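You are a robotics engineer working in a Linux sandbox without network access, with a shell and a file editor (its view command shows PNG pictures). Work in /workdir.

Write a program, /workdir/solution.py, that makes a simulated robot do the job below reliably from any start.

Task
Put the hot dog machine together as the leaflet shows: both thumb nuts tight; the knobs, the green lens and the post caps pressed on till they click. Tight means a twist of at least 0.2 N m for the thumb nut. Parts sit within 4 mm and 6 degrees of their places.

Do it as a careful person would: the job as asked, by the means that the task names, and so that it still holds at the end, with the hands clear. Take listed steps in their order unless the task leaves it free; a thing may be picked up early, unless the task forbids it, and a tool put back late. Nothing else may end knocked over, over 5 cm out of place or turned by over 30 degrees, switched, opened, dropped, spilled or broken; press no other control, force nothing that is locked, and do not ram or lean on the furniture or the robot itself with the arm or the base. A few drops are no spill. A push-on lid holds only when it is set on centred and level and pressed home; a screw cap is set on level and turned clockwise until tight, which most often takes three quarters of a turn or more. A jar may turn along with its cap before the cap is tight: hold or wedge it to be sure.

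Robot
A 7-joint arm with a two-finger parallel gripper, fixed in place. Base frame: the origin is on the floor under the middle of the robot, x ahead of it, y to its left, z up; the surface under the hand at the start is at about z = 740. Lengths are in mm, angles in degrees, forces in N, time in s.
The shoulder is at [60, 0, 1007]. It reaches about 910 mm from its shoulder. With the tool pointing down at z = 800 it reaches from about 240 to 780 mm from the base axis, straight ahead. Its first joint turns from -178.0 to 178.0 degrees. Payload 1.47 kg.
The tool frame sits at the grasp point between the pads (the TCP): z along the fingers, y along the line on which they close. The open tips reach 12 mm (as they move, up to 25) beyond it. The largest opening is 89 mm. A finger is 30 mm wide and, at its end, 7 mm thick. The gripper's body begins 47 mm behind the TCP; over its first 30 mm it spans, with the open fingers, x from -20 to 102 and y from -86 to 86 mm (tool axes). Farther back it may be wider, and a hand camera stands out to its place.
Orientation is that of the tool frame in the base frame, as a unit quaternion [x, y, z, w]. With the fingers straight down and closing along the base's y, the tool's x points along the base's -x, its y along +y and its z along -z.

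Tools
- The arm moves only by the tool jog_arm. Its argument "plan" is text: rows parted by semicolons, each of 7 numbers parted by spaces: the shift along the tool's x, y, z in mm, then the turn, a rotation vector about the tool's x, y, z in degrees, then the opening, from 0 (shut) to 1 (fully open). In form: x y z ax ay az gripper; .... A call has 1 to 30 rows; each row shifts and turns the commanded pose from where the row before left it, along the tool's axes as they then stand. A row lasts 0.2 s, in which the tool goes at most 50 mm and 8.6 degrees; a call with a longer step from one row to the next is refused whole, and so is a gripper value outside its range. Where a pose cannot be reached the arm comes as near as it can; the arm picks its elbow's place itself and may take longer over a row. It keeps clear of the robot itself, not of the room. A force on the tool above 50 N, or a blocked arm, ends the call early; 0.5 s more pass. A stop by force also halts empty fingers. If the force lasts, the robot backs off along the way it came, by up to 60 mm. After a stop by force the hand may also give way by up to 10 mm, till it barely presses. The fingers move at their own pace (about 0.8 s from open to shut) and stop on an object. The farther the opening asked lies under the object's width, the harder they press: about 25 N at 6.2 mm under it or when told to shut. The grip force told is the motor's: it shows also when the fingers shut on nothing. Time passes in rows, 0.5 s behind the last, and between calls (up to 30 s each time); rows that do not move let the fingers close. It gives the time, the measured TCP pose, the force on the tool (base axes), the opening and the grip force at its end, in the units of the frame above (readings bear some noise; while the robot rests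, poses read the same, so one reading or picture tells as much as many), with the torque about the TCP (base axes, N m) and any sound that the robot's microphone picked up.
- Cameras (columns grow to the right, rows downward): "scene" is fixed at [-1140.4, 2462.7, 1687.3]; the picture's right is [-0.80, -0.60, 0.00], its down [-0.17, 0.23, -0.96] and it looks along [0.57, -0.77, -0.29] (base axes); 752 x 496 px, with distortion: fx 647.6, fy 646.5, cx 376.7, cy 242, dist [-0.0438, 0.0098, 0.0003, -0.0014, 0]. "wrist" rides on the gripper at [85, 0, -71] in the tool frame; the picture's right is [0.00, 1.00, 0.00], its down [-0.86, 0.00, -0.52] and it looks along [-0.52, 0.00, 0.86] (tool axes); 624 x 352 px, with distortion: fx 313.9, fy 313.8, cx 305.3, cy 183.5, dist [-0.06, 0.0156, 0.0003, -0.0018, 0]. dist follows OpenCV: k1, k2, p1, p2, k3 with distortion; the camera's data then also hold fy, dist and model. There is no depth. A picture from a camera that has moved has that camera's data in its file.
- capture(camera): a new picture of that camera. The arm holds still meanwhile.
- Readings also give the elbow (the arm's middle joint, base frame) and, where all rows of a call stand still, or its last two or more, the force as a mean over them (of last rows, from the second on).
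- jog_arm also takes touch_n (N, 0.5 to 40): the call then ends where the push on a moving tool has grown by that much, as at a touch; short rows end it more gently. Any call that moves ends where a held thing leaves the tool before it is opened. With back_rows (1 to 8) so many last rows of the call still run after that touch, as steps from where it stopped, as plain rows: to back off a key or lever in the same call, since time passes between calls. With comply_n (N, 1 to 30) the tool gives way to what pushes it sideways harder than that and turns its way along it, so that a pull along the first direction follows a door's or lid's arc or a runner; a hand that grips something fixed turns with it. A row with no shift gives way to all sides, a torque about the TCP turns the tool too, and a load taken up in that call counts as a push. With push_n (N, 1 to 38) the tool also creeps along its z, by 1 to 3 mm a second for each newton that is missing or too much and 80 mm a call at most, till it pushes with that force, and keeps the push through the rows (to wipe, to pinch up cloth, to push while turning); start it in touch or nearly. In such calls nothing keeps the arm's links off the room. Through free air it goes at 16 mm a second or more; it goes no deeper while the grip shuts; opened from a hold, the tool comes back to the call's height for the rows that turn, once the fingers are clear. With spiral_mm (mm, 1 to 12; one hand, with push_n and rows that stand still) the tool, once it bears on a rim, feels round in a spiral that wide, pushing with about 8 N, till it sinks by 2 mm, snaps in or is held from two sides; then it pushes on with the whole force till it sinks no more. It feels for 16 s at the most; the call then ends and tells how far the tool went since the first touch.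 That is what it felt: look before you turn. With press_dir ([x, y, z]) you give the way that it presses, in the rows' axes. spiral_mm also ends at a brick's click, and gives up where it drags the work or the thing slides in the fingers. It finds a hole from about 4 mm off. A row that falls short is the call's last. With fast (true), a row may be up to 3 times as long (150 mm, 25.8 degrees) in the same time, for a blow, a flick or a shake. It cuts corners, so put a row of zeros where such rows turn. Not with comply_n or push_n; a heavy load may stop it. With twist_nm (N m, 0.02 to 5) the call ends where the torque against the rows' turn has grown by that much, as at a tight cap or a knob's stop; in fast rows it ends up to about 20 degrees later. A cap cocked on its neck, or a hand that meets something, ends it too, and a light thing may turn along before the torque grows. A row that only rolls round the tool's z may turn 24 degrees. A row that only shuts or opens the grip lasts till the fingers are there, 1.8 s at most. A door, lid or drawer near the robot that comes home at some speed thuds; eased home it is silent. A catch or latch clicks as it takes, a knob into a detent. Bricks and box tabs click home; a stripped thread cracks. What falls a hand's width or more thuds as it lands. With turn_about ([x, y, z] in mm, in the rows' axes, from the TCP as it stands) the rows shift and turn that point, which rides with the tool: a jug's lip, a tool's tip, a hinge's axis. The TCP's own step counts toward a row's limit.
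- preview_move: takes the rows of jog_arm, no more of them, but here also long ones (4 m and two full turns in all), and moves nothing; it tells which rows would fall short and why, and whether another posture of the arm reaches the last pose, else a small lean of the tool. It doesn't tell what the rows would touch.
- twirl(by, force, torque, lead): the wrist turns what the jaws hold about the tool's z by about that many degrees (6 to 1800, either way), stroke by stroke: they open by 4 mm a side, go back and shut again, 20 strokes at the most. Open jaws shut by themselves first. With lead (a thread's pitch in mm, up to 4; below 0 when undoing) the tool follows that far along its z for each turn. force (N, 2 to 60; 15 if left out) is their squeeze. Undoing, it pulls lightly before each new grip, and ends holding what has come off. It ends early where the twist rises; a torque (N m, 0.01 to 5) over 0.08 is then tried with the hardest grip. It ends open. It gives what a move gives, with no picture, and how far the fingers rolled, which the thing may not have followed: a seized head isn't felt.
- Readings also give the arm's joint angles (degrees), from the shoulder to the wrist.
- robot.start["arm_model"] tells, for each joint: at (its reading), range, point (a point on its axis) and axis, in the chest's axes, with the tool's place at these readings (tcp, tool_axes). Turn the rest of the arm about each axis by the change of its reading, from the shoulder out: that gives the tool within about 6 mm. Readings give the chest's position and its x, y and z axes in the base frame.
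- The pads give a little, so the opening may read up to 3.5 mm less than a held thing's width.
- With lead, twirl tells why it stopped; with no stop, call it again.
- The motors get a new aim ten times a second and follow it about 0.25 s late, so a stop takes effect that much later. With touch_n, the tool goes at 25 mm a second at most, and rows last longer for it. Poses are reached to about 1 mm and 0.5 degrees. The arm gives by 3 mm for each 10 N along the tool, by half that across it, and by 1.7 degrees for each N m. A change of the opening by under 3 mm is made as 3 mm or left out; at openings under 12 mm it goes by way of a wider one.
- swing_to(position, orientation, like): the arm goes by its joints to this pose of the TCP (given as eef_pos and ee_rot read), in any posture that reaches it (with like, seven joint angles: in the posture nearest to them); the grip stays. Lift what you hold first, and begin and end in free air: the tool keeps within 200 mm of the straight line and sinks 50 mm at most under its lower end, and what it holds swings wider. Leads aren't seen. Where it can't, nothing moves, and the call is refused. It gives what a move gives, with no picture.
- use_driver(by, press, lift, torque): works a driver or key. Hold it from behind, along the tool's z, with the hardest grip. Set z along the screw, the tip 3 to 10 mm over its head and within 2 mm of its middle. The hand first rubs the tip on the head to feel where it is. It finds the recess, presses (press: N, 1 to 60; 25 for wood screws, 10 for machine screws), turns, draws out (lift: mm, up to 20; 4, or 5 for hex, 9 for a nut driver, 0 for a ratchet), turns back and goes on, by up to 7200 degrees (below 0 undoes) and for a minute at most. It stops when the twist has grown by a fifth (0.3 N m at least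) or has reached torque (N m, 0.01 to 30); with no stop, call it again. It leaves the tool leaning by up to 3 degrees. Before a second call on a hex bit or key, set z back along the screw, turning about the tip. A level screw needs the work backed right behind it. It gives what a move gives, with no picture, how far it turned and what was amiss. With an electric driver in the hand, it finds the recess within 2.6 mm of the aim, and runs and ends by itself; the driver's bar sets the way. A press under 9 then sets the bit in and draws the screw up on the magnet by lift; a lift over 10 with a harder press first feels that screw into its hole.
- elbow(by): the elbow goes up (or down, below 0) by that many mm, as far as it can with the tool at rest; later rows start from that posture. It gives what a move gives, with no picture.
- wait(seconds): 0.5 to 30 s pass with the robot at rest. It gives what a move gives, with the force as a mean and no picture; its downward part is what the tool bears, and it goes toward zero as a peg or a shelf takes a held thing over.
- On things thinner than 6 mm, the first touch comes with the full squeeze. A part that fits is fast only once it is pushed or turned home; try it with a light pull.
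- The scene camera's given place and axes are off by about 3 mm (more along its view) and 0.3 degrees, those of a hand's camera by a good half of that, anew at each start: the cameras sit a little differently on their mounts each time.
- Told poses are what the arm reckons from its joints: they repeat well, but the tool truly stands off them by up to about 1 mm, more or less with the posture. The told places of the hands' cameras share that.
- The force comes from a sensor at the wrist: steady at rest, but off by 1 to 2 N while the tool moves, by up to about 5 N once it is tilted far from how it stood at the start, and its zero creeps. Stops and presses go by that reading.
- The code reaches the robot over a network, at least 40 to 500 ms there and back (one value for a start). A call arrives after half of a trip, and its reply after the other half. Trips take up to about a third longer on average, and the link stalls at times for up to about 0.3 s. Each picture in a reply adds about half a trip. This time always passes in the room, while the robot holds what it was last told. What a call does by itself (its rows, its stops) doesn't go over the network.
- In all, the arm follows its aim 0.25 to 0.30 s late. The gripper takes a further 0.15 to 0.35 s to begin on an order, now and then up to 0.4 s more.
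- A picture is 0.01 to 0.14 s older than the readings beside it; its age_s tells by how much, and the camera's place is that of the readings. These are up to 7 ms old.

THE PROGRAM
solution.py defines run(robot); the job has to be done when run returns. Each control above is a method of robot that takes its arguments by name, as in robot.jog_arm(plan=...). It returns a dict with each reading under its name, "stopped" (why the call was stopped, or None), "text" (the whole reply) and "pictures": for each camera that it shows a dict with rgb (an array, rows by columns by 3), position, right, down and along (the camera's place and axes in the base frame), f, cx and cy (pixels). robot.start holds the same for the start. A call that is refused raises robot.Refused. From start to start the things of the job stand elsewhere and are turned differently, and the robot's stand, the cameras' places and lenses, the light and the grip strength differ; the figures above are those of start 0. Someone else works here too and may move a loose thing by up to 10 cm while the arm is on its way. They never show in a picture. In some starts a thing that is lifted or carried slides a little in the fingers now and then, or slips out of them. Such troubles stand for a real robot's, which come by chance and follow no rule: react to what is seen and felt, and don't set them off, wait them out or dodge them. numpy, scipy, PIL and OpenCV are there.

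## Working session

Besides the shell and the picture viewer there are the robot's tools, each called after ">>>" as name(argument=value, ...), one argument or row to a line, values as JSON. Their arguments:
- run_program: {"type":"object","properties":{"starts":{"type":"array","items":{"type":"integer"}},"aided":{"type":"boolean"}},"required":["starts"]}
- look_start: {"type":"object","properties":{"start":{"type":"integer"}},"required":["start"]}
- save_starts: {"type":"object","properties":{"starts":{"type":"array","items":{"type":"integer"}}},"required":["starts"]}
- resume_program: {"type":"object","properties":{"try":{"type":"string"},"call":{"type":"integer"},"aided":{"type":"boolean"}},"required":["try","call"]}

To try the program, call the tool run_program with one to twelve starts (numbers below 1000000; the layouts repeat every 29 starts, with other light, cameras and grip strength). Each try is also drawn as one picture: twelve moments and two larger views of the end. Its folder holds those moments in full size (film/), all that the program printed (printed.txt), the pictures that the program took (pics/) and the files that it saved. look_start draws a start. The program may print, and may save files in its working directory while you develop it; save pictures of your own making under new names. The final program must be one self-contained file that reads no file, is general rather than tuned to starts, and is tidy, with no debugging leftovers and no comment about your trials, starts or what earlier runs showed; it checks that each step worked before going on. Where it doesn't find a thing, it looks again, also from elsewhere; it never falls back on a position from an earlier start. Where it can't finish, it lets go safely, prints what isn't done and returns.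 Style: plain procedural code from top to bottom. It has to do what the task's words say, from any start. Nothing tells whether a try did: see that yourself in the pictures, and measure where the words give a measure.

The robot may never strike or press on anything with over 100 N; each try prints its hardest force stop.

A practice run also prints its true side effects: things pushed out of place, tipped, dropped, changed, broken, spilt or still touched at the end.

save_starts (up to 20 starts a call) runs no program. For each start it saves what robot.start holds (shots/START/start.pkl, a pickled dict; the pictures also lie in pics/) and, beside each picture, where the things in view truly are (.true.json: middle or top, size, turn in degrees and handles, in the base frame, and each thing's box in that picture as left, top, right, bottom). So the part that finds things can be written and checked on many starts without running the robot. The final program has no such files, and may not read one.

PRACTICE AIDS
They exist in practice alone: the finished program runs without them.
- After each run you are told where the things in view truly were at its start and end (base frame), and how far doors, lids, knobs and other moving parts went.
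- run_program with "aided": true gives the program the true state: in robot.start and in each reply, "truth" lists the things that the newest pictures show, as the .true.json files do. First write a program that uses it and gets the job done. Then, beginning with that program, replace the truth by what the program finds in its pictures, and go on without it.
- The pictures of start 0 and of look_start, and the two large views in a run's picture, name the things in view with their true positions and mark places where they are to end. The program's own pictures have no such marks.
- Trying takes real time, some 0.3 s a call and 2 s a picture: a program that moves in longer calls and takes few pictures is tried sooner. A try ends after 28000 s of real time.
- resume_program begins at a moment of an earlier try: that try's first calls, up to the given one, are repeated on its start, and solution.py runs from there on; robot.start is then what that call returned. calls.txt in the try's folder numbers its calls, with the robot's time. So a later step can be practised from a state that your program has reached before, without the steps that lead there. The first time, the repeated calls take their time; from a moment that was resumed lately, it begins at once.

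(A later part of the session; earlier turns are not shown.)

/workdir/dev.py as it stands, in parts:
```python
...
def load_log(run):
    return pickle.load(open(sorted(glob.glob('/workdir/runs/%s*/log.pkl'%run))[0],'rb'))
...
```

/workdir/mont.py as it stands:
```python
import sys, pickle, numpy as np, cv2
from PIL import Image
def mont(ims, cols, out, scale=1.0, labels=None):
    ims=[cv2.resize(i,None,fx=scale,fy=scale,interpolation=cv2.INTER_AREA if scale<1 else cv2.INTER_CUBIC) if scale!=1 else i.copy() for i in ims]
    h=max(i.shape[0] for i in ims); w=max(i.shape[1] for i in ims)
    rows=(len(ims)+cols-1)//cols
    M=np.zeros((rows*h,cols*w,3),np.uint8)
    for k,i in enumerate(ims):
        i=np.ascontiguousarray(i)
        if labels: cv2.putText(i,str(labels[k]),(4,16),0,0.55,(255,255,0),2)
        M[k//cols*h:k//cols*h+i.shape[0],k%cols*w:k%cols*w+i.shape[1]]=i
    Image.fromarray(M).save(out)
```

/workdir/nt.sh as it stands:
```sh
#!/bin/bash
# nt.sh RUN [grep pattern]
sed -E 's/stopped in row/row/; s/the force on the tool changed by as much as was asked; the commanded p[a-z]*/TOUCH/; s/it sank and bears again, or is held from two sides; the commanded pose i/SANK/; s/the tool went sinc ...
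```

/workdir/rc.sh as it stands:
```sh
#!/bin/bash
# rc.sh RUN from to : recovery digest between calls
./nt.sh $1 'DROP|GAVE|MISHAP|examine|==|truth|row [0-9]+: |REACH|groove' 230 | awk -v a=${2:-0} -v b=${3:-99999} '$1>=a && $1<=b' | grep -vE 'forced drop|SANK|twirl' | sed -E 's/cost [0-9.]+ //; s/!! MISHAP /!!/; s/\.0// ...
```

>>> resume_program(
  try="027_start113",
  call=422,
  aided=true,
)

```text
start 113: the program ran to its end; ended at 3534 s after 889 calls; force stops 0; side effects: none; picture: runs/029_start113/film.png
truly, at the start (base frame, mm): hot dog machine middle [390.0, -8.0, 800.0], turned -93.0 degrees; grease tray middle [442.0, -280.0, 753.0], turned 0.0 degrees; steel roller middle [443.0, 399.0, 764.0], turned -14.0 degrees; steel roller middle [432.0, 359.0, 764.0], turned -14.0 degrees; steel roller middle [421.0, 316.0, 764.0], turned -14.0 degrees; steel roller middle [410.0, 271.0, 764.0], turned -14.0 degrees; steel roller middle [399.0, 229.0, 764.0], turned -14.0 degrees; bearing strip middle [371.0, 603.0, 754.0], turned 95.0 degrees; bearing cover middle [317.0, -474.0, 751.0], turned -172.0 degrees; guard post middle [605.0, 187.0, 823.0], turned 90.0 degrees; bearing strip middle [342.0, 545.0, 754.0], turned 93.0 degrees; bearing cover middle [525.0, -562.0, 751.0], turned -82.0 degrees; guard post middle [605.0, -187.0, 823.0], turned -90.0 degrees; guard pane middle [607.0, 0.0, 804.0], turned -90.0 degrees; thumb nut middle [627.0, -240.0, 747.0], turned -61.0 degrees; heat knob middle [711.0, -231.0, 750.0], turned -148.0 degrees
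truly, at the end (base frame, mm): hot dog machine middle [388.0, -8.0, 800.0], turned -92.0 degrees; grease tray middle [421.0, -8.0, 803.0], turned 88.0 degrees; steel roller middle [492.0, -12.0, 835.0], turned 88.0 degrees; steel roller middle [457.0, -10.0, 835.0], turned 88.0 degrees; steel roller middle [420.0, -11.0, 835.0], turned 88.0 degrees; steel roller middle [384.0, -7.0, 835.0], turned 88.0 degrees; steel roller middle [348.0, -6.0, 835.0], turned 88.0 degrees; bearing strip middle [426.0, 126.0, 829.0], turned 88.0 degrees; bearing cover middle [427.0, 135.0, 836.0], turned 88.0 degrees; guard post middle [314.0, 143.0, 870.0], turned 86.0 degrees; bearing strip middle [416.0, -145.0, 829.0], turned 88.0 degrees; bearing cover middle [414.0, -153.0, 836.0], turned -92.0 degrees; guard post middle [604.0, -178.0, 823.0], turned -90.0 degrees; guard pane middle [608.0, 0.0, 804.0], turned -90.0 degrees; heat knob middle [280.0, -64.0, 807.0], turned -152.0 degrees; thumb nut middle [418.0, 179.0, 747.0], turned -179.0 degrees
Trouble: the post is not where it was
find holder 0 of 1
Trouble: forced drop
find holder 0 of 1
Trouble: the arm was stopped on its way
Trouble: no post was found
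Not done: post, pane, cap, cap
done 16 calls 1284 pics 284 cpu 768
```

>>> resume_program(
  try="027_start105",
  call=422,
  aided=true,
)

```text
start 105: the program ran to its end; ended at 4013 s after 888 calls; force stops 0; side effects: dog post0 is still touched; picture: runs/030_start105/film.png
truly, at the start (base frame, mm): hot dog machine middle [336.0, -35.0, 800.0], turned -87.0 degrees; grease tray middle [353.0, -320.0, 753.0], turned -4.0 degrees; steel roller middle [385.0, 357.0, 764.0], turned 0.0 degrees; steel roller middle [385.0, 315.0, 764.0], turned 0.0 degrees; steel roller middle [385.0, 271.0, 764.0], turned 0.0 degrees; steel roller middle [385.0, 225.0, 764.0], turned 0.0 degrees; steel roller middle [385.0, 181.0, 764.0], turned 0.0 degrees; bearing strip middle [302.0, 420.0, 754.0], turned 88.0 degrees; bearing cover middle [336.0, -455.0, 751.0], turned -87.0 degrees; guard post middle [530.0, 114.0, 823.0], turned 92.0 degrees; bearing strip middle [426.0, 528.0, 754.0], turned 145.0 degrees; bearing cover middle [304.0, -558.0, 751.0], turned -75.0 degrees; guard post middle [540.0, -260.0, 823.0], turned -88.0 degrees; guard pane middle [538.0, -73.0, 804.0], turned -88.0 degrees; thumb nut middle [564.0, -499.0, 747.0], turned -108.0 degrees; heat knob middle [555.0, -618.0, 750.0], turned -151.0 degrees
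truly, at the end (base frame, mm): hot dog machine middle [336.0, -35.0, 800.0], turned -87.0 degrees; grease tray middle [369.0, -36.0, 803.0], turned -87.0 degrees; steel roller middle [404.0, -32.0, 835.0], turned -87.0 degrees; steel roller middle [368.0, -35.0, 835.0], turned -87.0 degrees; steel roller middle [332.0, -36.0, 835.0], turned -87.0 degrees; steel roller middle [296.0, -37.0, 835.0], turned -87.0 degrees; steel roller middle [440.0, -31.0, 835.0], turned -87.0 degrees; bearing strip middle [375.0, -169.0, 829.0], turned 93.0 degrees; bearing cover middle [361.0, 109.0, 836.0], turned 93.0 degrees; guard post middle [51.0, 132.0, 749.0], turned 81.0 degrees; bearing cover middle [377.0, -177.0, 836.0], turned -88.0 degrees; guard post middle [249.0, 109.0, 870.0], turned 93.0 degrees; guard pane middle [538.0, -73.0, 804.0], turned -88.0 degrees; thumb nut middle [362.0, 117.0, 855.0], turned -70.0 degrees; heat knob middle [234.0, -100.0, 807.0], turned 17.0 degrees; post cap middle [755.0, -153.0, 748.0], turned -78.0 degrees
Trouble: forced drop
find holder 0 of 1
Trouble: the arm was stopped on its way
Trouble: the arm was stopped on its way
Trouble: the arm was stopped on its way
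Trouble: no post was found
Not done: post, pane, cap, cap
done 16 calls 1291 pics 257 cpu 633
```

>>> resume_program(
  try="027_start105",
  call=422,
  aided=true,
)

```text
start 105: the program ran to its end; ended at 5693 s after 1420 calls; force stops 0; side effects: none; picture: runs/031_start105/film.png
truly, at the start (base frame, mm): hot dog machine middle [336.0, -35.0, 800.0], turned -87.0 degrees; grease tray middle [353.0, -320.0, 753.0], turned -4.0 degrees; steel roller middle [385.0, 357.0, 764.0], turned 0.0 degrees; steel roller middle [385.0, 315.0, 764.0], turned 0.0 degrees; steel roller middle [385.0, 271.0, 764.0], turned 0.0 degrees; steel roller middle [385.0, 225.0, 764.0], turned 0.0 degrees; steel roller middle [385.0, 181.0, 764.0], turned 0.0 degrees; bearing strip middle [302.0, 420.0, 754.0], turned 88.0 degrees; bearing cover middle [336.0, -455.0, 751.0], turned -87.0 degrees; guard post middle [530.0, 114.0, 823.0], turned 92.0 degrees; bearing strip middle [426.0, 528.0, 754.0], turned 145.0 degrees; bearing cover middle [304.0, -558.0, 751.0], turned -75.0 degrees; guard post middle [540.0, -260.0, 823.0], turned -88.0 degrees; guard pane middle [538.0, -73.0, 804.0], turned -88.0 degrees; thumb nut middle [564.0, -499.0, 747.0], turned -108.0 degrees; heat knob middle [555.0, -618.0, 750.0], turned -151.0 degrees
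truly, at the end (base frame, mm): hot dog machine middle [336.0, -35.0, 800.0], turned -87.0 degrees; grease tray middle [369.0, -36.0, 803.0], turned -87.0 degrees; steel roller middle [404.0, -32.0, 835.0], turned -87.0 degrees; steel roller middle [368.0, -35.0, 835.0], turned -87.0 degrees; steel roller middle [332.0, -36.0, 835.0], turned -87.0 degrees; steel roller middle [296.0, -37.0, 835.0], turned -87.0 degrees; steel roller middle [440.0, -31.0, 835.0], turned -87.0 degrees; bearing strip middle [375.0, -169.0, 829.0], turned 93.0 degrees; bearing cover middle [361.0, 109.0, 836.0], turned 93.0 degrees; guard post middle [395.0, 128.0, 923.0], turned 92.0 degrees; bearing cover middle [377.0, -177.0, 836.0], turned -88.0 degrees; guard post middle [249.0, 108.0, 870.0], turned 93.0 degrees; guard pane middle [538.0, -73.0, 804.0], turned -88.0 degrees; thumb nut middle [362.0, 117.0, 855.0], turned -70.0 degrees; heat knob middle [234.0, -100.0, 807.0], turned 17.0 degrees; post cap middle [755.0, -153.0, 748.0], turned -78.0 degrees
Trouble: forced drop
find holder 0 of 1
Trouble: the arm was stopped on its way
find holder 0 of 1
find holder 0 of 1
find holder 0 of 1
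Trouble: there is no way to grip the post
find holder 0 of 1
Trouble: there is no way to grip the post
find holder 0 of 1
find holder 0 of 1
Trouble: there is no way to grip the post
find holder 0 of 1
find holder 0 of 1
find holder 0 of 1
Trouble: there is no way to grip the post
find holder 0 of 1
find holder 0 of 1
Trouble: there is no way to grip the post
find holder 0 of 1
find holder 0 of 1
Trouble: the fingers missed the post
find holder 0 of 1
Trouble: there is no way to grip the post
find holder 0 of 1
Not done: post, pane, cap, cap
done 16 calls 1826 pics 400 cpu 670
```

```bash
cd /workdir; for r in 028_start113 029_start113 030_start105 031_start105; do echo "--- $r"; ./rc.sh $r | head -24; done
```

```text
--- 028_start113
422 == post at [ 604 -186 748] open 34 roll 109 -122 lean 0 0 fit_part
424 !!the post is not where it was tool [ 604 -187 955] open 49.5
447 groove 356
457 groove 346
465 groove 180
474 groove 270
482 groove 90
495 ex post [801 -0 876] v19 False q00
505 ex post [818 19 860] v22 False q00
515 ex post [847 -49 876] v25 False q00
523 ex post [ 396 -162 851] v28 False q00
555 groove 166
564 groove 350
572 groove 270
581 groove 0
589 groove 90
596 ex post [239 113 776] v55 False q0.10
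606 ex post [ 251 -144 873] v58 False q0.14
616 ex post [238 113 773] v61 False q0.33
626 ex post [ 271 -103 893] v64 False q0.14
626 == post at [604 188 748] open 34 roll -109 -122 lean 0 0 fit_part
637 @@ DROP post step 11/25 [466 248 783]
660 groove 176
672 groove 268
--- 029_start113
422 == post at [ 604 -186 748] open 34 roll 109 -122 lean 0 0 fit_part
424 !!the post is not where it was tool [ 604 -187 955] open 49.5
447 groove 356
457 groove 350
465 groove 180
474 groove 270
482 groove 90
492 ex post [818 19 860] v19 False q00
502 ex post [798 -7 878] v22 False q00
512 ex post [847 -48 883] v25 False q01
520 ex post [ 396 -162 850] v28 False q00
553 groove 150
562 groove 348
570 groove 180
579 groove 0
587 groove 90
594 ex post [238 113 772] v55 False q0.22
602 ex post [238 113 774] v58 False q0.18
610 ex post [ 246 -145 861] v61 False q0.17
618 ex post [ 254 -135 889] v64 False q0.15
618 == post at [604 188 748] open 34 roll -109 -122 lean 0 0 fit_part
630 @@ DROP post step 17/25 [392 224 837]
654 groove 276
662 groove 190
--- 030_start105
422 == post at [530 114 748] open 34 roll -102 -117 lean 0 0 fit_part
431 @@ DROP post step 15/20 [307 122 882]
457 groove 224
467 groove 284
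475 groove 90
485 groove 0
493 groove 180
507 ex post [177 142 749] v20 False q0.36
521 ex post [ 175 -105 749] v23 False q0.32
554 groove 324
564 groove 104
572 groove 270
581 groove 90
589 groove 180
600 ex post [248 60 869] v50 False q0.25
612 ex post [ 290 -190 861] v53 False q09
623 ex post [ 840 -251 882] v56 False q0.22
636 ex post [156 145 749] v59 False q0.46
636 == post at [ 540 -260 748] open 34 roll 120 -117 lean 0 0 fit_part
659 groove 0
692 groove 128
701 groove 358
709 groove 90
722 groove 0
--- 031_start105
422 == post at [530 114 748] open 34 roll -102 -117 lean 0 0 fit_part
431 @@ DROP post step 9/20 [401 131 882]
453 groove 274
462 groove 218
471 groove 90
482 groove 0
490 groove 180
503 ex post [191 165 767] v20 False q0.22
533 groove 102
542 groove 8
550 groove 0
562 groove 180
570 groove 90
581 ex post [248 57 871] v47 False q0.30
592 ex post [916 187 799] v50 False q0.17
594  REACH [ 9 56 27 22 -23 104 -100] row 5 (row 5: the arm is stretched; short by 18 mm and 0 degrees) {} open 88.8
594 !!the arm was stopped on its way tool [ 700 167 1041] open 88.8
598 == post at [ 540 -260 748] open 34 roll 120 -117 lean 0 0 fit_part
619 groove 0
654 groove 354
663 groove 38
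673 groove 90
685 groove 180
694 groove 180
```

View /workdir/runs/027_start113/film.png

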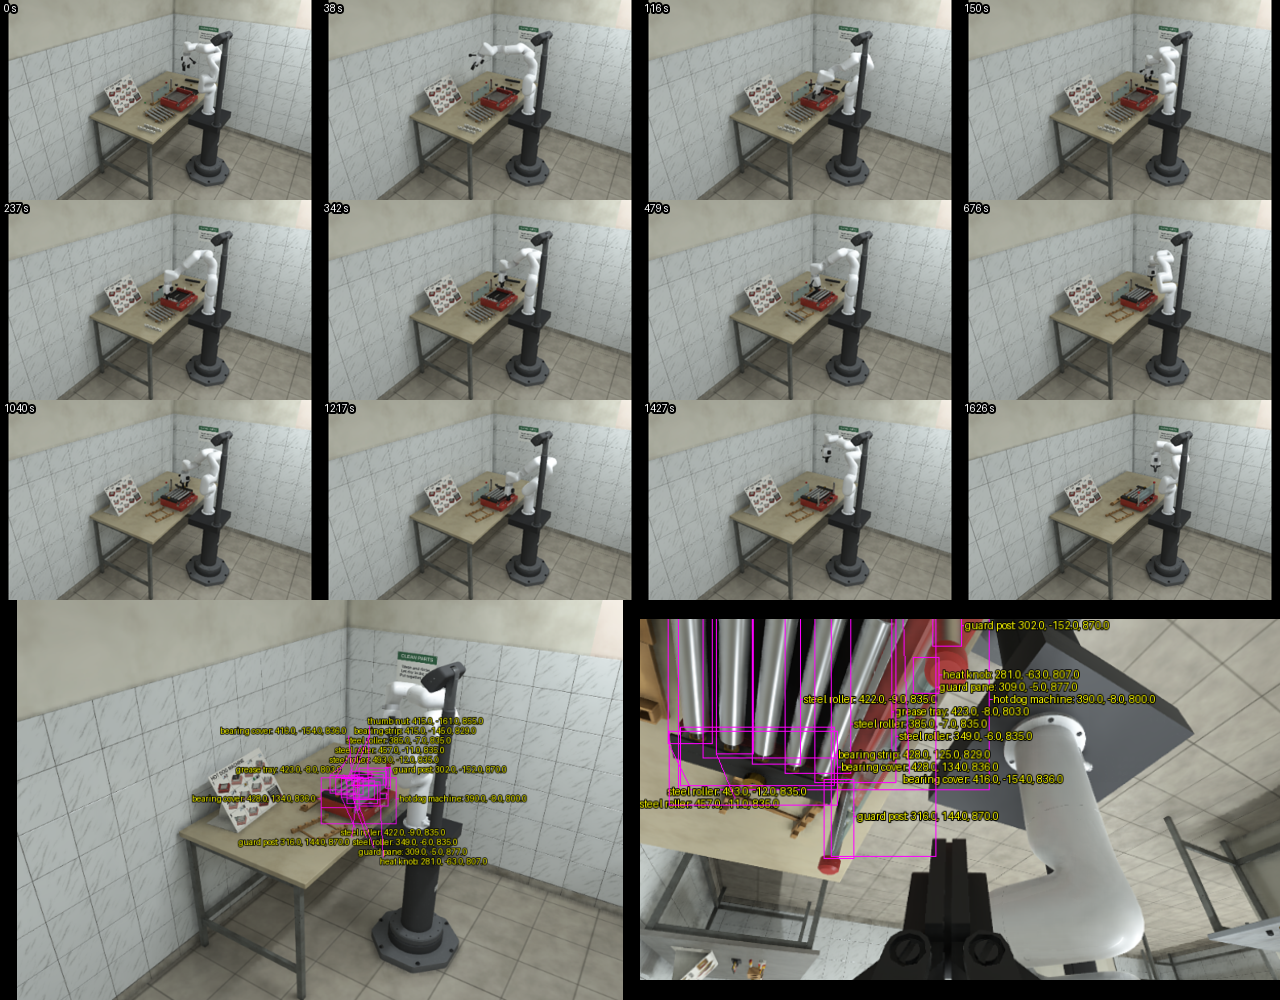

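```bash
cd /workdir && export OMP_NUM_THREADS=1 && python3 - <<'EOF'
from dev import *
for r in ('028_start113','029_start113','031_start105'):
    L=load_log(r);last=None;print(r)
    for i,l in enumerate(L):
        k=sorted((tuple(t['centre']),t['yaw'],t['tilt']) for t in l['truth'] or [] if t['name']=='guard post' and t['tilt']+abs(t['centre'][2]-823)*abs(t['centre'][2]-870)>30)
        if k and k!=last: print('  ',i,l['call'],l['tag'],k);last=k
EOF
./rc.sh 028_start113 637 | grep -v groove | head -30; ./rc.sh 031_start105 700 | grep -v groove | head -20
```

```text
028_start113
   69 646 look_from/look_at  [((445.0, 349.0, 753.0), 93.0, 86)]
   119 814 look_from/look_at  [((446.0, 350.0, 753.0), 93.0, 86)]
   191 1060 look_from/look_at  [((446.0, 351.0, 753.0), 92.0, 86)]
029_start113
   69 640 look_from/look_at  [((384.0, 217.0, 815.0), 95.0, 0)]
   80 680 see_held/see_held post [((313.0, 143.0, 899.0), 88.0, 0)]
   81 687 see_held/see_held post [((315.0, 142.0, 899.0), 94.0, 0)]
031_start105
   2 441 look_from/look_at  [((395.0, 128.0, 923.0), 92.0, 0)]
637 @@ DROP post step 11/25 [466 248 783]
722 ex post [447 350 749] v90 True [447 350 749] yaw 92 tilt 90 False q0.70
722 truth [([445, 349, 753], 93, 86)]
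722 == post at [450 275 749] open 34 roll 39 -147 lean 30 60 fit_part
728 !!the fingers met something beside the post tool [447 387 775] open 34
802 ex post [447 350 749] v115 True [447 350 749] yaw 92 tilt 90 False q0.72
802 == post at [450 275 749] open 34 roll 39 108 lean 30 60 fit_part
809 !!the fingers met something beside the post tool [444 388 775] open 34
888 ex post [446 351 751] v140 True [448 351 749] yaw 92 tilt 90 False q0.70
888 truth [([446, 350, 753], 93, 86)]
888 == post at [450 276 749] open 34 roll 38 162 lean 30 60 fit_part
895 !!the fingers met something beside the post tool [448 387 775] open 33.7
963 ex post [448 351 749] v162 True [447 350 749] yaw 93 tilt 90 False q0.84
963 == post at [450 276 749] open 34 roll 39 108 lean 30 60 fit_part
970 !!the fingers met something beside the post tool [445 388 775] open 34
1048 ex post [447 352 749] v187 True [448 351 749] yaw 91 tilt 90 False q0.69
1048 == post at [450 276 749] open 34 roll 38 108 lean 30 60 fit_part
1055 !!the fingers met something beside the post tool [449 387 775] open 33.7
1123 ex post [448 352 749] v212 True [448 352 749] yaw 91 tilt 90 False q0.69
1123 truth [([446, 351, 753], 92, 86)]
1123 == post at [450 277 749] open 34 roll 38 104 lean 38 52 fit_part
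1220 ex post [ 247 -146 853] v242 False q0.16
1222  REACH [ -1 62 47 24 -41 100 -92] row 11 (row 11: the arm is stretched; short by 27 mm and 0 degree {} open 88.4
1222 !!the arm was stopped on its way tool [737 102 982] open 88.4
1299 ex post [238 118 775] v269 False q0.27
1311 ex post [ 231 -318 749] v272 False q0.36
1318 ex post [238 118 773] v275 False q0.37
1326 ex post [ 272 -111 887] v278 False q07
1379 == post at [ 605 -185 748] open 34 roll 19 119 lean 1 0 fit_part
1382 !!the post is not where it was tool [ 603 -186 954] open 49.5
705 ex post [639 523 749] v80 True [639 529 749] yaw -87 tilt 90 False q0.63
705 == stroke [620 484 784] lean 45 [-46 0 0]
788 ex post [640 519 747] v101 True [640 519 749] yaw 93 tilt 90 False q0.69
788 == stroke [615 564 784] lean 45 [-46 0 0]
869 ex post [639 525 749] v122 True [640 518 749] yaw 93 tilt 90 False q0.66
869 == stroke [615 563 784] lean 45 [-46 0 0]
945 ex post [640 518 749] v143 True [639 527 749] yaw -87 tilt 90 False q0.69
945 !!there is no way to grip the post tool [585 465 898] open 88.8
1017 ex post [640 528 747] v164 True [639 528 749] yaw -87 tilt 90 False q0.65
1017 !!there is no way to grip the post tool [582 471 895] open 88.8
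1082 ex post [639 528 749] v185 True [640 520 749] yaw 93 tilt 90 False q0.63
1082 == stroke [615 564 784] lean 45 [-46 0 0]
1156 ex post [638 539 749] v206 True [639 533 749] yaw -87 tilt 90 False q0.65
1156 !!there is no way to grip the post tool [574 475 897] open 88.8
1223 ex post [639 529 749] v227 True [640 521 749] yaw -87 tilt 90 False q0.63
1223 == stroke [620 476 784] lean 45 [-46 0 0]
1300 ex post [639 529 746] v248 True [640 520 749] yaw 93 tilt 90 False q0.61
1300 == stroke [615 564 784] lean 45 [-46 0 0]
1380 ex post [639 539 749] v269 True [639 529 747] yaw 2 tilt 90 False q0.56
1380 !!there is no way to grip the post tool [575 475 897] open 88.8
```

```bash
cd /workdir && ls && cat build.sh && wc -l src/*.py && mkdir -p tmp/src_031 && cp src/*.py tmp/src_031/
```

```text
__pycache__
base.py
body.py
build.sh
crop.py
dev.py
e1.py
e2.py
e3.py
e4.py
e5.py
e6.py
e7.py
ed.py
ex.py
geo.py
ins.py
mont.py
nt.sh
off.py
pics
prep.py
q.py
q2.py
q3.py
q4.py
rc.sh
res.py
res2.py
runs
sh.py
shots
slides.py
solution.py
src
start0
t1.py
t10.py
t11.py
t12.py
t13.py
t14.py
t15.py
t16.py
t17.py
t18.py
t19.py
t2.py
t20.py
t21.py
t22.py
t23.py
t24.py
t25.py
t26.py
t27.py
t28.py
t29.py
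t3.py
t30.py
t31.py
t32.py
t33.py
t34.py
t35.py
t36.py
t37.py
t38.py
t39.py
t4.py
t40.py
t41.py
t42.py
t43.py
t44.py
t45.py
t46.py
t47.py
t48.py
t49.py
t5.py
t50.py
t51.py
t52.py
t53.py
t54.py
t55.py
t6.py
t7.py
t8.py
t9.py
tmp
tr.py
trial.py
tw.py
zlog.py
#!/bin/bash
cd /workdir; if [ "$1" = final ]; then cat src/[a-y]_*.py > solution.py; else cat src/[a-y]_*.py zlog.py $1 > solution.py; fi; python3 -m py_compile solution.py && wc -l solution.py
  250 src/a_shapes.py
  235 src/b_arm.py
  111 src/c_fit.py
  278 src/d_find.py
  147 src/e_plan.py
  172 src/f_survey.py
  400 src/g_steps.py
 1593 total
```

```bash
cd /workdir && cat src/a_shapes.py src/b_arm.py
```

```text
"""Puts the hot dog machine together in the order of its leaflet, by the wrist camera and by touch.

Lengths are in mm, angles in degrees, and a pose is a 4 x 4 matrix in the base frame.
"""
from functools import lru_cache
from itertools import islice, product, takewhile
from types import SimpleNamespace

import cv2
import numpy as np
from scipy.spatial.transform import Rotation

TABLE = 740.0
SHOULDER = np.array([60.0, 0.0, 1007.0])
FULL_OPENING = 89.0

now = SimpleNamespace()


# ---------------------------------------------------------------- poses

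def shift(x=0.0, y=0.0, z=0.0):
    pose = np.eye(4)
    pose[:3, 3] = x, y, z
    return pose


def turn(x=0.0, y=0.0, z=0.0):
    pose = np.eye(4)
    pose[:3, :3] = cv2.Rodrigues(np.radians([x, y, z]))[0]
    return pose


def frame(x=0.0, y=0.0, z=0.0, yaw=0.0):
    return shift(x, y, z) @ turn(z=yaw)


def step_pose(step):
    return shift(*step[:3]) @ turn(*step[3:])


def step_between(start, end):
    """Shift and rotation vector that lead from one pose to another, in the first one's axes."""
    change = np.linalg.inv(start) @ end
    return np.r_[change[:3, 3], Rotation.from_matrix(change[:3, :3]).as_rotvec(degrees=True)]


def moved(pose, points):
    return points @ pose[:3, :3].T + pose[:3, 3]


def yaw_of(pose):
    return np.degrees(np.arctan2(pose[1, 0], pose[0, 0]))


def lean_of(pose):
    return np.degrees(np.arccos(np.clip(-pose[2, 2], -1, 1)))


def tilt_of(pose):
    return 180 - lean_of(pose)


def wrapped(angle):
    return (angle + 180) % 360 - 180


def bearing(point):
    """Direction of a point as seen from the shoulder."""
    return np.degrees(np.arctan2(point[1] - SHOULDER[1], point[0] - SHOULDER[0]))


def apart(a, b):
    return np.linalg.norm(a[:2, 3] - b[:2, 3])


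def downward(side, pitch=0.0, roll=0.0):
    """Fingers down with the camera toward side; pitch swings the fingers toward the camera's side."""
    return turn(z=side) @ turn(x=180) @ turn(y=pitch) @ turn(x=roll)


CAMERA = shift(85.1, 0, -70.8) @ turn(-24.38, -24.39, 87.57)


# ---------------------------------------------------------------- shapes
# A shape is a list of solids (axis, low corner, high corner): boxes have no axis, cylinders have one.

def box(x0, x1, y0, y1, z0, z1):
    corners = np.array([[x0, y0, z0], [x1, y1, z1]], float)
    return None, corners.min(0), corners.max(0)


def peg(radius, z0, z1, x=0.0, y=0.0):
    return (2,) + box(x - radius, x + radius, y - radius, y + radius, z0, z1)[1:]


def rod(radius, x0, x1, y=0.0, z=0.0):
    return (0,) + box(x0, x1, y - radius, y + radius, z - radius, z + radius)[1:]


def walls(outer, inner, z0, z1):
    """Four walls between two rectangles, each given as x0, x1, y0, y1."""
    return [box(outer[0], inner[0], outer[2], outer[3], z0, z1), box(inner[1], outer[1], outer[2], outer[3], z0, z1),
            box(inner[0], inner[1], outer[2], inner[2], z0, z1), box(inner[0], inner[1], inner[3], outer[3], z0, z1)]


def square(x, y, half):
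    return x - half, x + half, y - half, y + half


def machine_shape():
    """The origin lies on the table under the middle of the well, and the front panel toward -y."""
    shape = [box(-165, 165, -160, -95, 4, 54.2), box(-125, 125, -95, 95, 4, 50), peg(4, 54.2, 62.6, 0, -138)]
    for s in (-1, 1):
        shape += walls((*sorted((s * 125, s * 165)), -95, 95), (*sorted((s * 128.8, s * 141.8)), -88.8, 88.8), 4, 85.2)
        shape += walls(square(s * 148, -113, 12), square(s * 148, -113, 8.5), 54.2, 75.3)
        shape += [box(-125, 125, s * 85.3, s * 95, 50, 75), peg(3, 85.2, 120.6, s * 150.6),
                  peg(7.8, 54.2, 57, s * 60, -138), peg(2.9, 57, 68.5, s * 60, -138)]
    return shape


SHAPES = {
    'machine': machine_shape(),
    'tray': walls((-121, 121, -81, 81), (-118, 118, -78, 78), 0, 18) + [box(-118, 118, -78, 78, 0, 2), box(-38, 38, -6, 6, 2, 26)],
    'strip': [box(-88, 88, -6, 6, 0, 16)] + [box(max(x - 12.2, -88), min(x + 12.2, 88), -6, 6, 16, 28) for x in range(-90, 91, 36)],
    'roller': [rod(12, -107.5, 107.5), rod(4.5, -141, 141), rod(8, -128, -125), rod(8, 125, 128)],
    'cover': [box(-95, 95, -14, 8.5, 0, 23), box(-95, 95, 8.5, 28, 20, 23), peg(3.8, 0, 0), peg(3.8, 23, 23)],
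    'nut': [peg(12.7, 4, 14.4), peg(8, 0, 4), peg(4, 0, 0), peg(4, 14.4, 14.4)],
    'lens': [peg(8, 0, 9), peg(4.5, 0, 0), peg(7, 5, 12.8)],
    'knob': [peg(16.8, 0, 13.3), peg(3.3, 0, 0), peg(15.5, 5, 18.7), peg(11.2, 5, 20)],
    'post': [box(-8, 8, -8, 8, 0, 20), peg(9, 20, 150)],
    'pane': [box(-148, 148, -2, 2, 0, 112)],
    'cap': [peg(12.5, 0, 13.2), peg(9.4, 0, 0), peg(9, 5, 16.2)],
    'holder': [box(-205, 205, -18, 18, 0, 8), box(-75, 75, -24, 24, 0, 8)],
    'rack': [box(s * 66, s * 78, -119, 119, 0, 23) for s in (-1, 1)],
    'leaflet': [box(-215, 215, 0.46 * z, 135, z, z + 30) for z in range(0, 270, 30)],
    'stand': [peg(80, 0, 400)],
}
# The room that things take up; the pane is thin and may lean.
BULK = SHAPES | {'pane': [box(-148, 148, -7, 7, 0, 112)]}
ROUND = ('nut', 'lens', 'knob', 'cap')


def tip_depth(opening):
    """How far the finger tips reach beyond the TCP."""
    return np.interp(opening, [0, 13, 27, 40, 53, 70, 89], [24.5, 25, 25, 24.4, 22.4, 18.5, 12])


def hand_shape(opening):
    tip, pad = tip_depth(opening), opening / 2
    shape = [box(-38, 38, -max(56, pad + 42), max(56, pad + 42), -130, -47), box(38, 104, -22, 22, -105, -58),
             box(-60, -38, -20, 20, -115, -62), box(-65, 65, -65, 65, -260, -130)]
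    for s in (-1, 1):
        shape += [box(-15, 15, s * pad, s * (pad + 7), tip - 38, tip), box(-11, 11, s * pad, s * (pad + 12.5), tip - 38, tip - 12),
                  box(-16, 16, s * (pad + 4), s * (pad + 24), -47, tip - 36), box(-16, 16, s * (pad + 20), s * (pad + 35), -55, tip - 51),
                  box(-16, 16, s * (pad + 20), s * (pad + 41), -55, tip - 62)]
    return shape


def distance_to(shape, points):
    """How far each point is from the shape; below zero inside it."""
    nearest = np.full(len(points), np.inf)
    for axis, low, high in shape:
        half, offset = (high - low) / 2, np.abs(points - (low + high) / 2).T
        if axis is None:
            over = offset - half[:, None]
        else:
            over = np.array([offset[axis] - half[axis], np.hypot(offset[axis - 1], offset[axis - 2]) - half[axis - 1]])
        nearest = np.minimum(nearest, np.sqrt((np.maximum(over, 0) ** 2).sum(0)) + np.minimum(over.max(0), 0))
    return nearest


def hidden(shape, points, eye, swell=-0.15):
    """Which points lie behind the shape as seen from the eye."""
    found = np.zeros(len(points), bool)
    for axis, low, high in shape:
        half = (high - low) / 2 + swell
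        if half.min() <= 0:
            continue
        start, way = (points - (low + high) / 2) / half, (eye - points) / half + 1e-9
        ends = np.array([(-1 - start) / way, (1 - start) / way])
        enter, leave = ends.min(0).max(1), ends.max(0).min(1)
        if axis is not None:
            start, way = np.delete(start, axis, 1), np.delete(way, axis, 1)
            a, b, c = (way ** 2).sum(1), (start * way).sum(1), (start ** 2).sum(1) - 1
            root = np.sqrt(np.maximum(b * b - a * c, 0))
            enter, leave = np.maximum(enter, (-b - root) / a), np.minimum(leave, (-b + root) / a)
        found |= np.minimum(leave, 1) > np.maximum(enter, 0)
    return found


def edge_points(shape, eye):
    """Points on the edges and outlines that the eye sees, with the edge's direction at each."""
    units, rows = np.eye(3), []
    for axis, low, high in shape:
        middle, half = (low + high) / 2, (high - low) / 2
        for a in range(3) if axis is None else [axis]:
            u, v, w = units[a], units[(a + 1) % 3], units[(a + 2) % 3]
            count = int(half[a] / 1.25)
            row = middle + np.outer((np.arange(count) + 0.5) / max(count, 1) * 2 - 1, u * half)
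            if axis is None:
                rows += [(row + (s * v + t * w) * half, u, s * v, t * w) for s, t in product((-1, 1), repeat=2) if count > 1]
                continue
            radius = half @ v
            angle = np.linspace(0, 2 * np.pi, max(12, int(radius * 4)), endpoint=False)
            out = np.outer(np.cos(angle), v) + np.outer(np.sin(angle), w)
            rows += [(middle + s * u * half + radius * out, np.cross(u, out), s * u, 0 * u) for s in ((-1, 1) if half[a] else (1,))]
            sight = complex((eye - middle) @ v, (eye - middle) @ w)
            for s in (-1, 1) if abs(sight) > 1.1 * radius else ():
                graze = np.angle(sight) + s * np.arccos(radius / abs(sight))
                rows.append((row + radius * (np.cos(graze) * v + np.sin(graze) * w), u, 0 * u, 0 * u))
    points, along, one, other = (np.vstack([np.broadcast_to(edge[i], edge[0].shape) for edge in rows]) for i in range(4))
    keep = ~hidden(shape, points, eye)
    for probe in (one - other, other - one, one + other):
        keep &= (distance_to(shape, points + 0.3 * probe) > 0) | ~other.any(1)
    return points[keep], along[keep]


def skin_points(shape, spacing):
    """Points all over the surfaces of a shape."""
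    clouds = []
    for axis, low, high in shape:
        unit = np.stack(np.meshgrid(*[np.linspace(-1, 1, int(size / spacing) + 2) for size in high - low]), -1).reshape(-1, 3)
        unit = unit[np.abs(unit).max(1) == 1]
        if axis is not None:
            across = np.arange(3) != axis
            unit[:, across] /= np.maximum(np.linalg.norm(unit[:, across], axis=1, keepdims=True), 1)
        clouds.append((low + high) / 2 + unit * (high - low) / 2)
    return np.vstack(clouds)


@lru_cache(None)
def skin_of(kind):
    return skin_points(SHAPES[kind], 6)


@lru_cache(None)
def bounds(kind):
    return skin_of(kind).min(0), skin_of(kind).max(0)


def middle_of(kind, pose):
    return moved(pose, np.mean(bounds(kind), 0))


def resting(kind, pose, height=TABLE):
    """The pose, raised or lowered till the thing's lowest point is at the height."""
    return shift(z=height - moved(pose, skin_of(kind))[:, 2].min()) @ pose


# ---------------------------------------------------------------- arm

class Mishap(Exception):
    """A step did not go as it should."""


class Lost(Exception):
    """A part is nowhere to be seen."""


def tool_pose():
    pose = shift(*now.reply['eef_pos'])
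    pose[:3, :3] = Rotation.from_quat(now.reply['ee_rot']).as_matrix()
    return pose


def jog(steps, **options):
    """Runs rows with the present grip and keeps track of the pose that the arm has been told."""
    for first in range(0, len(steps), 30):
        rows = np.round(steps[first:first + 30], 3)
        plan = '; '.join(' '.join('%.3f' % value for value in (*row, now.grip / FULL_OPENING)) for row in rows)
        now.reply = now.robot.jog_arm(plan=plan, **options)
        now.clicked |= bool(now.reply.get('heard'))
        for row in rows:
            now.aim = now.aim @ step_pose(row)
        if now.reply['stopped'] or 'out of reach' in now.reply['text']:
            now.aim = tool_pose()
            return False
    return True


def follow(poses, stride=45.0, **options):
    """Goes through the poses in straight lines; tells whether it got to the last one."""
    steps, here = [], now.aim
    for goal in poses:
        whole = step_between(here, goal)
        count = int(max(np.linalg.norm(whole[:3]) / stride, np.linalg.norm(whole[3:]) / 8)) + 1
        for left in range(count, 0, -1):
            steps.append(step_between(here, goal) / left)
            here = here @ step_pose(steps[-1])
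    return jog(steps, **options)


def move(poses, stride=45.0):
    if not follow(poses, stride):
        raise Mishap('the arm was stopped on its way')


def set_grip(opening):
    now.grip = min(opening, FULL_OPENING)
    jog([np.zeros(6)] * 2)


def feel_down(depth, force=5.0, stride=3.0):
    """Goes straight down till something is felt; tells whether that happened."""
    start = now.aim
    if follow([shift(z=-depth) @ start], stride, touch_n=force):
        return False
    now.aim = shift(z=tool_pose()[2, 3] - start[2, 3]) @ start
    return True


def push_down(force, aside=np.zeros(3), **options):
    """Presses straight down with a force, while shifting aside if asked; the hand stays where that leaves it."""
    axes = now.aim[:3, :3].copy()
    jog([np.r_[aside @ axes, 0, 0, 0]] + [np.zeros(6)] * 7, push_n=force, press_dir=(-axes[2]).tolist(), **options)
    now.aim = tool_pose()
    if not options:
        now.aim[:3, :3] = axes


def unwind():
    """Rolls the hand back to the middle of the last joint's range."""
    roll = -now.reply['joint angles'][6]
    jog([np.array([0, 0, 0, 0, 0, roll / 9])] * 9)


def wrist_distance(pose):
    """How far the wrist's centre is from the shoulder with the tool at this pose."""
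    out = pose[:3, 3] - 247 * pose[:3, 2] - SHOULDER
    crank = np.r_[out[:2], 0]
    crank -= (crank @ pose[:3, 2]) * pose[:3, 2]
    return np.linalg.norm(out - 76 * crank / np.linalg.norm(crank))


def wrist_roll(pose):
    """The camera's side, counted from straight outward."""
    return wrapped(yaw_of(pose) - bearing(pose[:3, 3] - 247 * pose[:3, 2]))


def in_reach(pose, spare=0.0):
    return 132 + spare < wrist_distance(pose) < 642 - spare and abs(wrist_roll(pose)) < 171 - spare / 2


def drawn_in(pose):
    """The pose, shifted toward or away from the shoulder till the arm reaches it."""
    for _ in range(40):
        distance = wrist_distance(pose)
        if 132 < distance < 642:
            break
        pose = frame(yaw=bearing(pose[:3, 3])) @ shift(5 if distance < 300 else -5) @ frame(yaw=-bearing(pose[:3, 3])) @ pose
    return pose


def swing(goal):
    """Goes to a pose by the joints, with the elbow up and the wrist unwound; tells whether there was such a way."""
    like = [float(bearing(goal[:3, 3])), 0, 0, 90, 0, 90, -float(wrist_roll(goal))]
    try:
        now.reply = now.robot.swing_to(position=goal[:3, 3].tolist(), orientation=Rotation.from_matrix(goal[:3, :3]).as_quat().tolist(), like=like)
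    except now.robot.Refused:
        return False
    now.aim = tool_pose() if now.reply['stopped'] else goal
    return True


# ---------------------------------------------------------------- free room

@lru_cache(None)
def hand_points(opening):
    shape = hand_shape(opening)
    fingers = [solid for solid in shape if solid[2][2] > -5]
    return np.vstack([skin_points(shape, 13), skin_points(fingers, 5)])


def clearance(pose, points, without=()):
    """How near points that ride on the pose come to the things around, up to 15 mm, but for some things or kinds."""
    points, nearest = moved(pose, points), 15.0
    for thing in now.things:
        if not any(other is thing or other == thing.kind for other in (*without, now.held)):
            local, (low, high) = moved(np.linalg.inv(thing.pose), points), bounds(thing.kind)
            local = local[((local > low - 20) & (local < high + 20)).all(1)]
            if len(local):
                nearest = min(nearest, distance_to(BULK[thing.kind], local).min())
    return nearest


def over_table(pose, opening):
    """How high the finger tips are over the table; the rest of the hand has to keep farther off."""
    points = hand_points(opening)
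    return (moved(pose, points)[:, 2] - 0.1 * (tip_depth(opening) - points[:, 2])).min() - TABLE


def cells_of(points):
    return tuple(np.clip(points[:, :2] / 5 + 250, 0, 499).astype(int).T)


def height_map():
    """How high the things reach within 20 mm of each 5 mm cell of the table."""
    heights = np.full((500, 500), TABLE + 12, np.float32)
    for thing in now.things:
        if thing is not now.held and thing.kind != 'stand':
            points = moved(thing.pose, skin_of(thing.kind))
            np.maximum.at(heights, cells_of(points), points[:, 2])
    return cv2.dilate(heights, cv2.getStructuringElement(cv2.MORPH_ELLIPSE, (9, 9)))


def arc(start, goal, bulge):
    """Poses that swing round the shoulder from the start to the goal, bulging aside by so much on the way."""
    ends = []
    for pose in (start, goal):
        angle, side = bearing(pose[:3, 3]), yaw_of(pose)
        roll = wrist_roll(pose) + wrapped(side - wrist_roll(pose) - angle)
        ends.append(np.r_[angle, np.linalg.norm(pose[:2, 3] - SHOULDER[:2]), pose[2, 3], roll, step_between(downward(side), pose)[3:]])
    change, chord = np.abs(ends[1] - ends[0]), goal[:3, 3] - start[:3, 3]
    aside = bulge * np.array([-chord[1], chord[0], 0]) / (apart(start, goal) + 1)
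    count = int(max((apart(start, goal) + abs(bulge)) / 16, (change[0] + change[3:].max()) / 6.5)) + 2
    path = []
    for share, (angle, radius, z, roll, *tilt) in zip(np.linspace(0, np.pi, count), np.linspace(ends[0], ends[1], count)):
        spot = moved(frame(*SHOULDER[:2], z, angle), np.array([radius, 0, 0])) + aside * np.sin(share)
        path.append(drawn_in(shift(*spot) @ downward(bearing(spot) + roll) @ turn(*tilt)))
    return path


def lifted(path, points, heights):
    """The path, lifted till the points that ride on it clear the height map."""
    rise = np.array([(heights[cells_of(cloud)] + 20 - cloud[:, 2]).max() for cloud in (moved(pose, points) for pose in path)])
    rise[[0, -1]] = np.maximum(rise[[0, -1]], 0)
    levels = np.array([pose[2, 3] for pose in path]) + (rise if now.held else np.maximum(rise, 0))
    steps = np.abs(np.subtract.outer(*[np.arange(len(path))] * 2))
    levels = (levels - 10 * np.maximum(steps - (1 if now.held else 3), 0)).max(1)
    return [drawn_in(shift(z=level - pose[2, 3]) @ pose) for pose, level in zip(path, levels)]


def within_table(spot):
    """How far a spot lies inside the part of the table that things have been seen on."""
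    return cv2.pointPolygonTest(now.outline, spot[:2].tolist(), True)


def exposure(path):
    """A way counts for more the higher it takes a load, and it has to keep over the table and off the robot."""
    spots = np.array([pose[:3, 3] for pose in path])
    outside = np.array([max(-within_table(spot), 0) for spot in spots])
    cramped = np.maximum(330 - np.linalg.norm(spots[:, :2] - SHOULDER[:2], axis=1), 0)
    return (np.linalg.norm(np.diff(spots, axis=0), axis=1) * (spots[:, 2] - TABLE + 30 * outside + 2 * cramped)[1:]).sum()


def travel(goal):
    """Takes the hand to the goal; what it holds is carried low and slowly, round tall things rather than over them."""
    points, heights = hand_points(round(now.reply['opening'])), height_map()
    if now.held:
        points = np.vstack([points, moved(now.grasp, skin_of(now.held.kind))])
        path = min((lifted(arc(now.aim, goal, bulge), points, heights) for bulge in (0, 70, -70, 140, -140, 210, -210)), key=exposure)
        move(path + [goal], 24)
    else:
        move(lifted(arc(now.aim, goal, 0), points, heights) + [goal])
    for settled in (False, True):
        miss = step_between(tool_pose(), goal)
        if np.linalg.norm(miss[:3]) > 1.6 or np.linalg.norm(miss[3:]) > 0.55:
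            now.aim = tool_pose() if settled else goal
            move([goal, goal], 10)


def twisted(limit):
    """Whether the elbow has strayed sideways by more than the limit, or the wrist has flipped over."""
    joints = now.reply['joint angles']
    return abs(joints[2]) > limit or abs(joints[4]) > 100 or joints[5] < 0


def straighten():
    """Takes the empty hand high up at a handy distance, and puts the arm into its plainest posture there."""
    pose = frame(*SHOULDER[:2], 1130, bearing(now.aim[:3, 3])) @ shift(460) @ downward(0)
    follow([drawn_in(shift(z=max(1070 - now.aim[2, 3], 0)) @ now.aim)])
    follow(lifted(arc(now.aim, pose, 0), hand_points(FULL_OPENING), height_map()))
    swing(pose)


def go_to(goal):
    """Takes the empty hand to the goal and sets the arm's posture there."""
    if twisted(35):
        straighten()
    travel(goal)
    if twisted(8):
        swing(goal)
```

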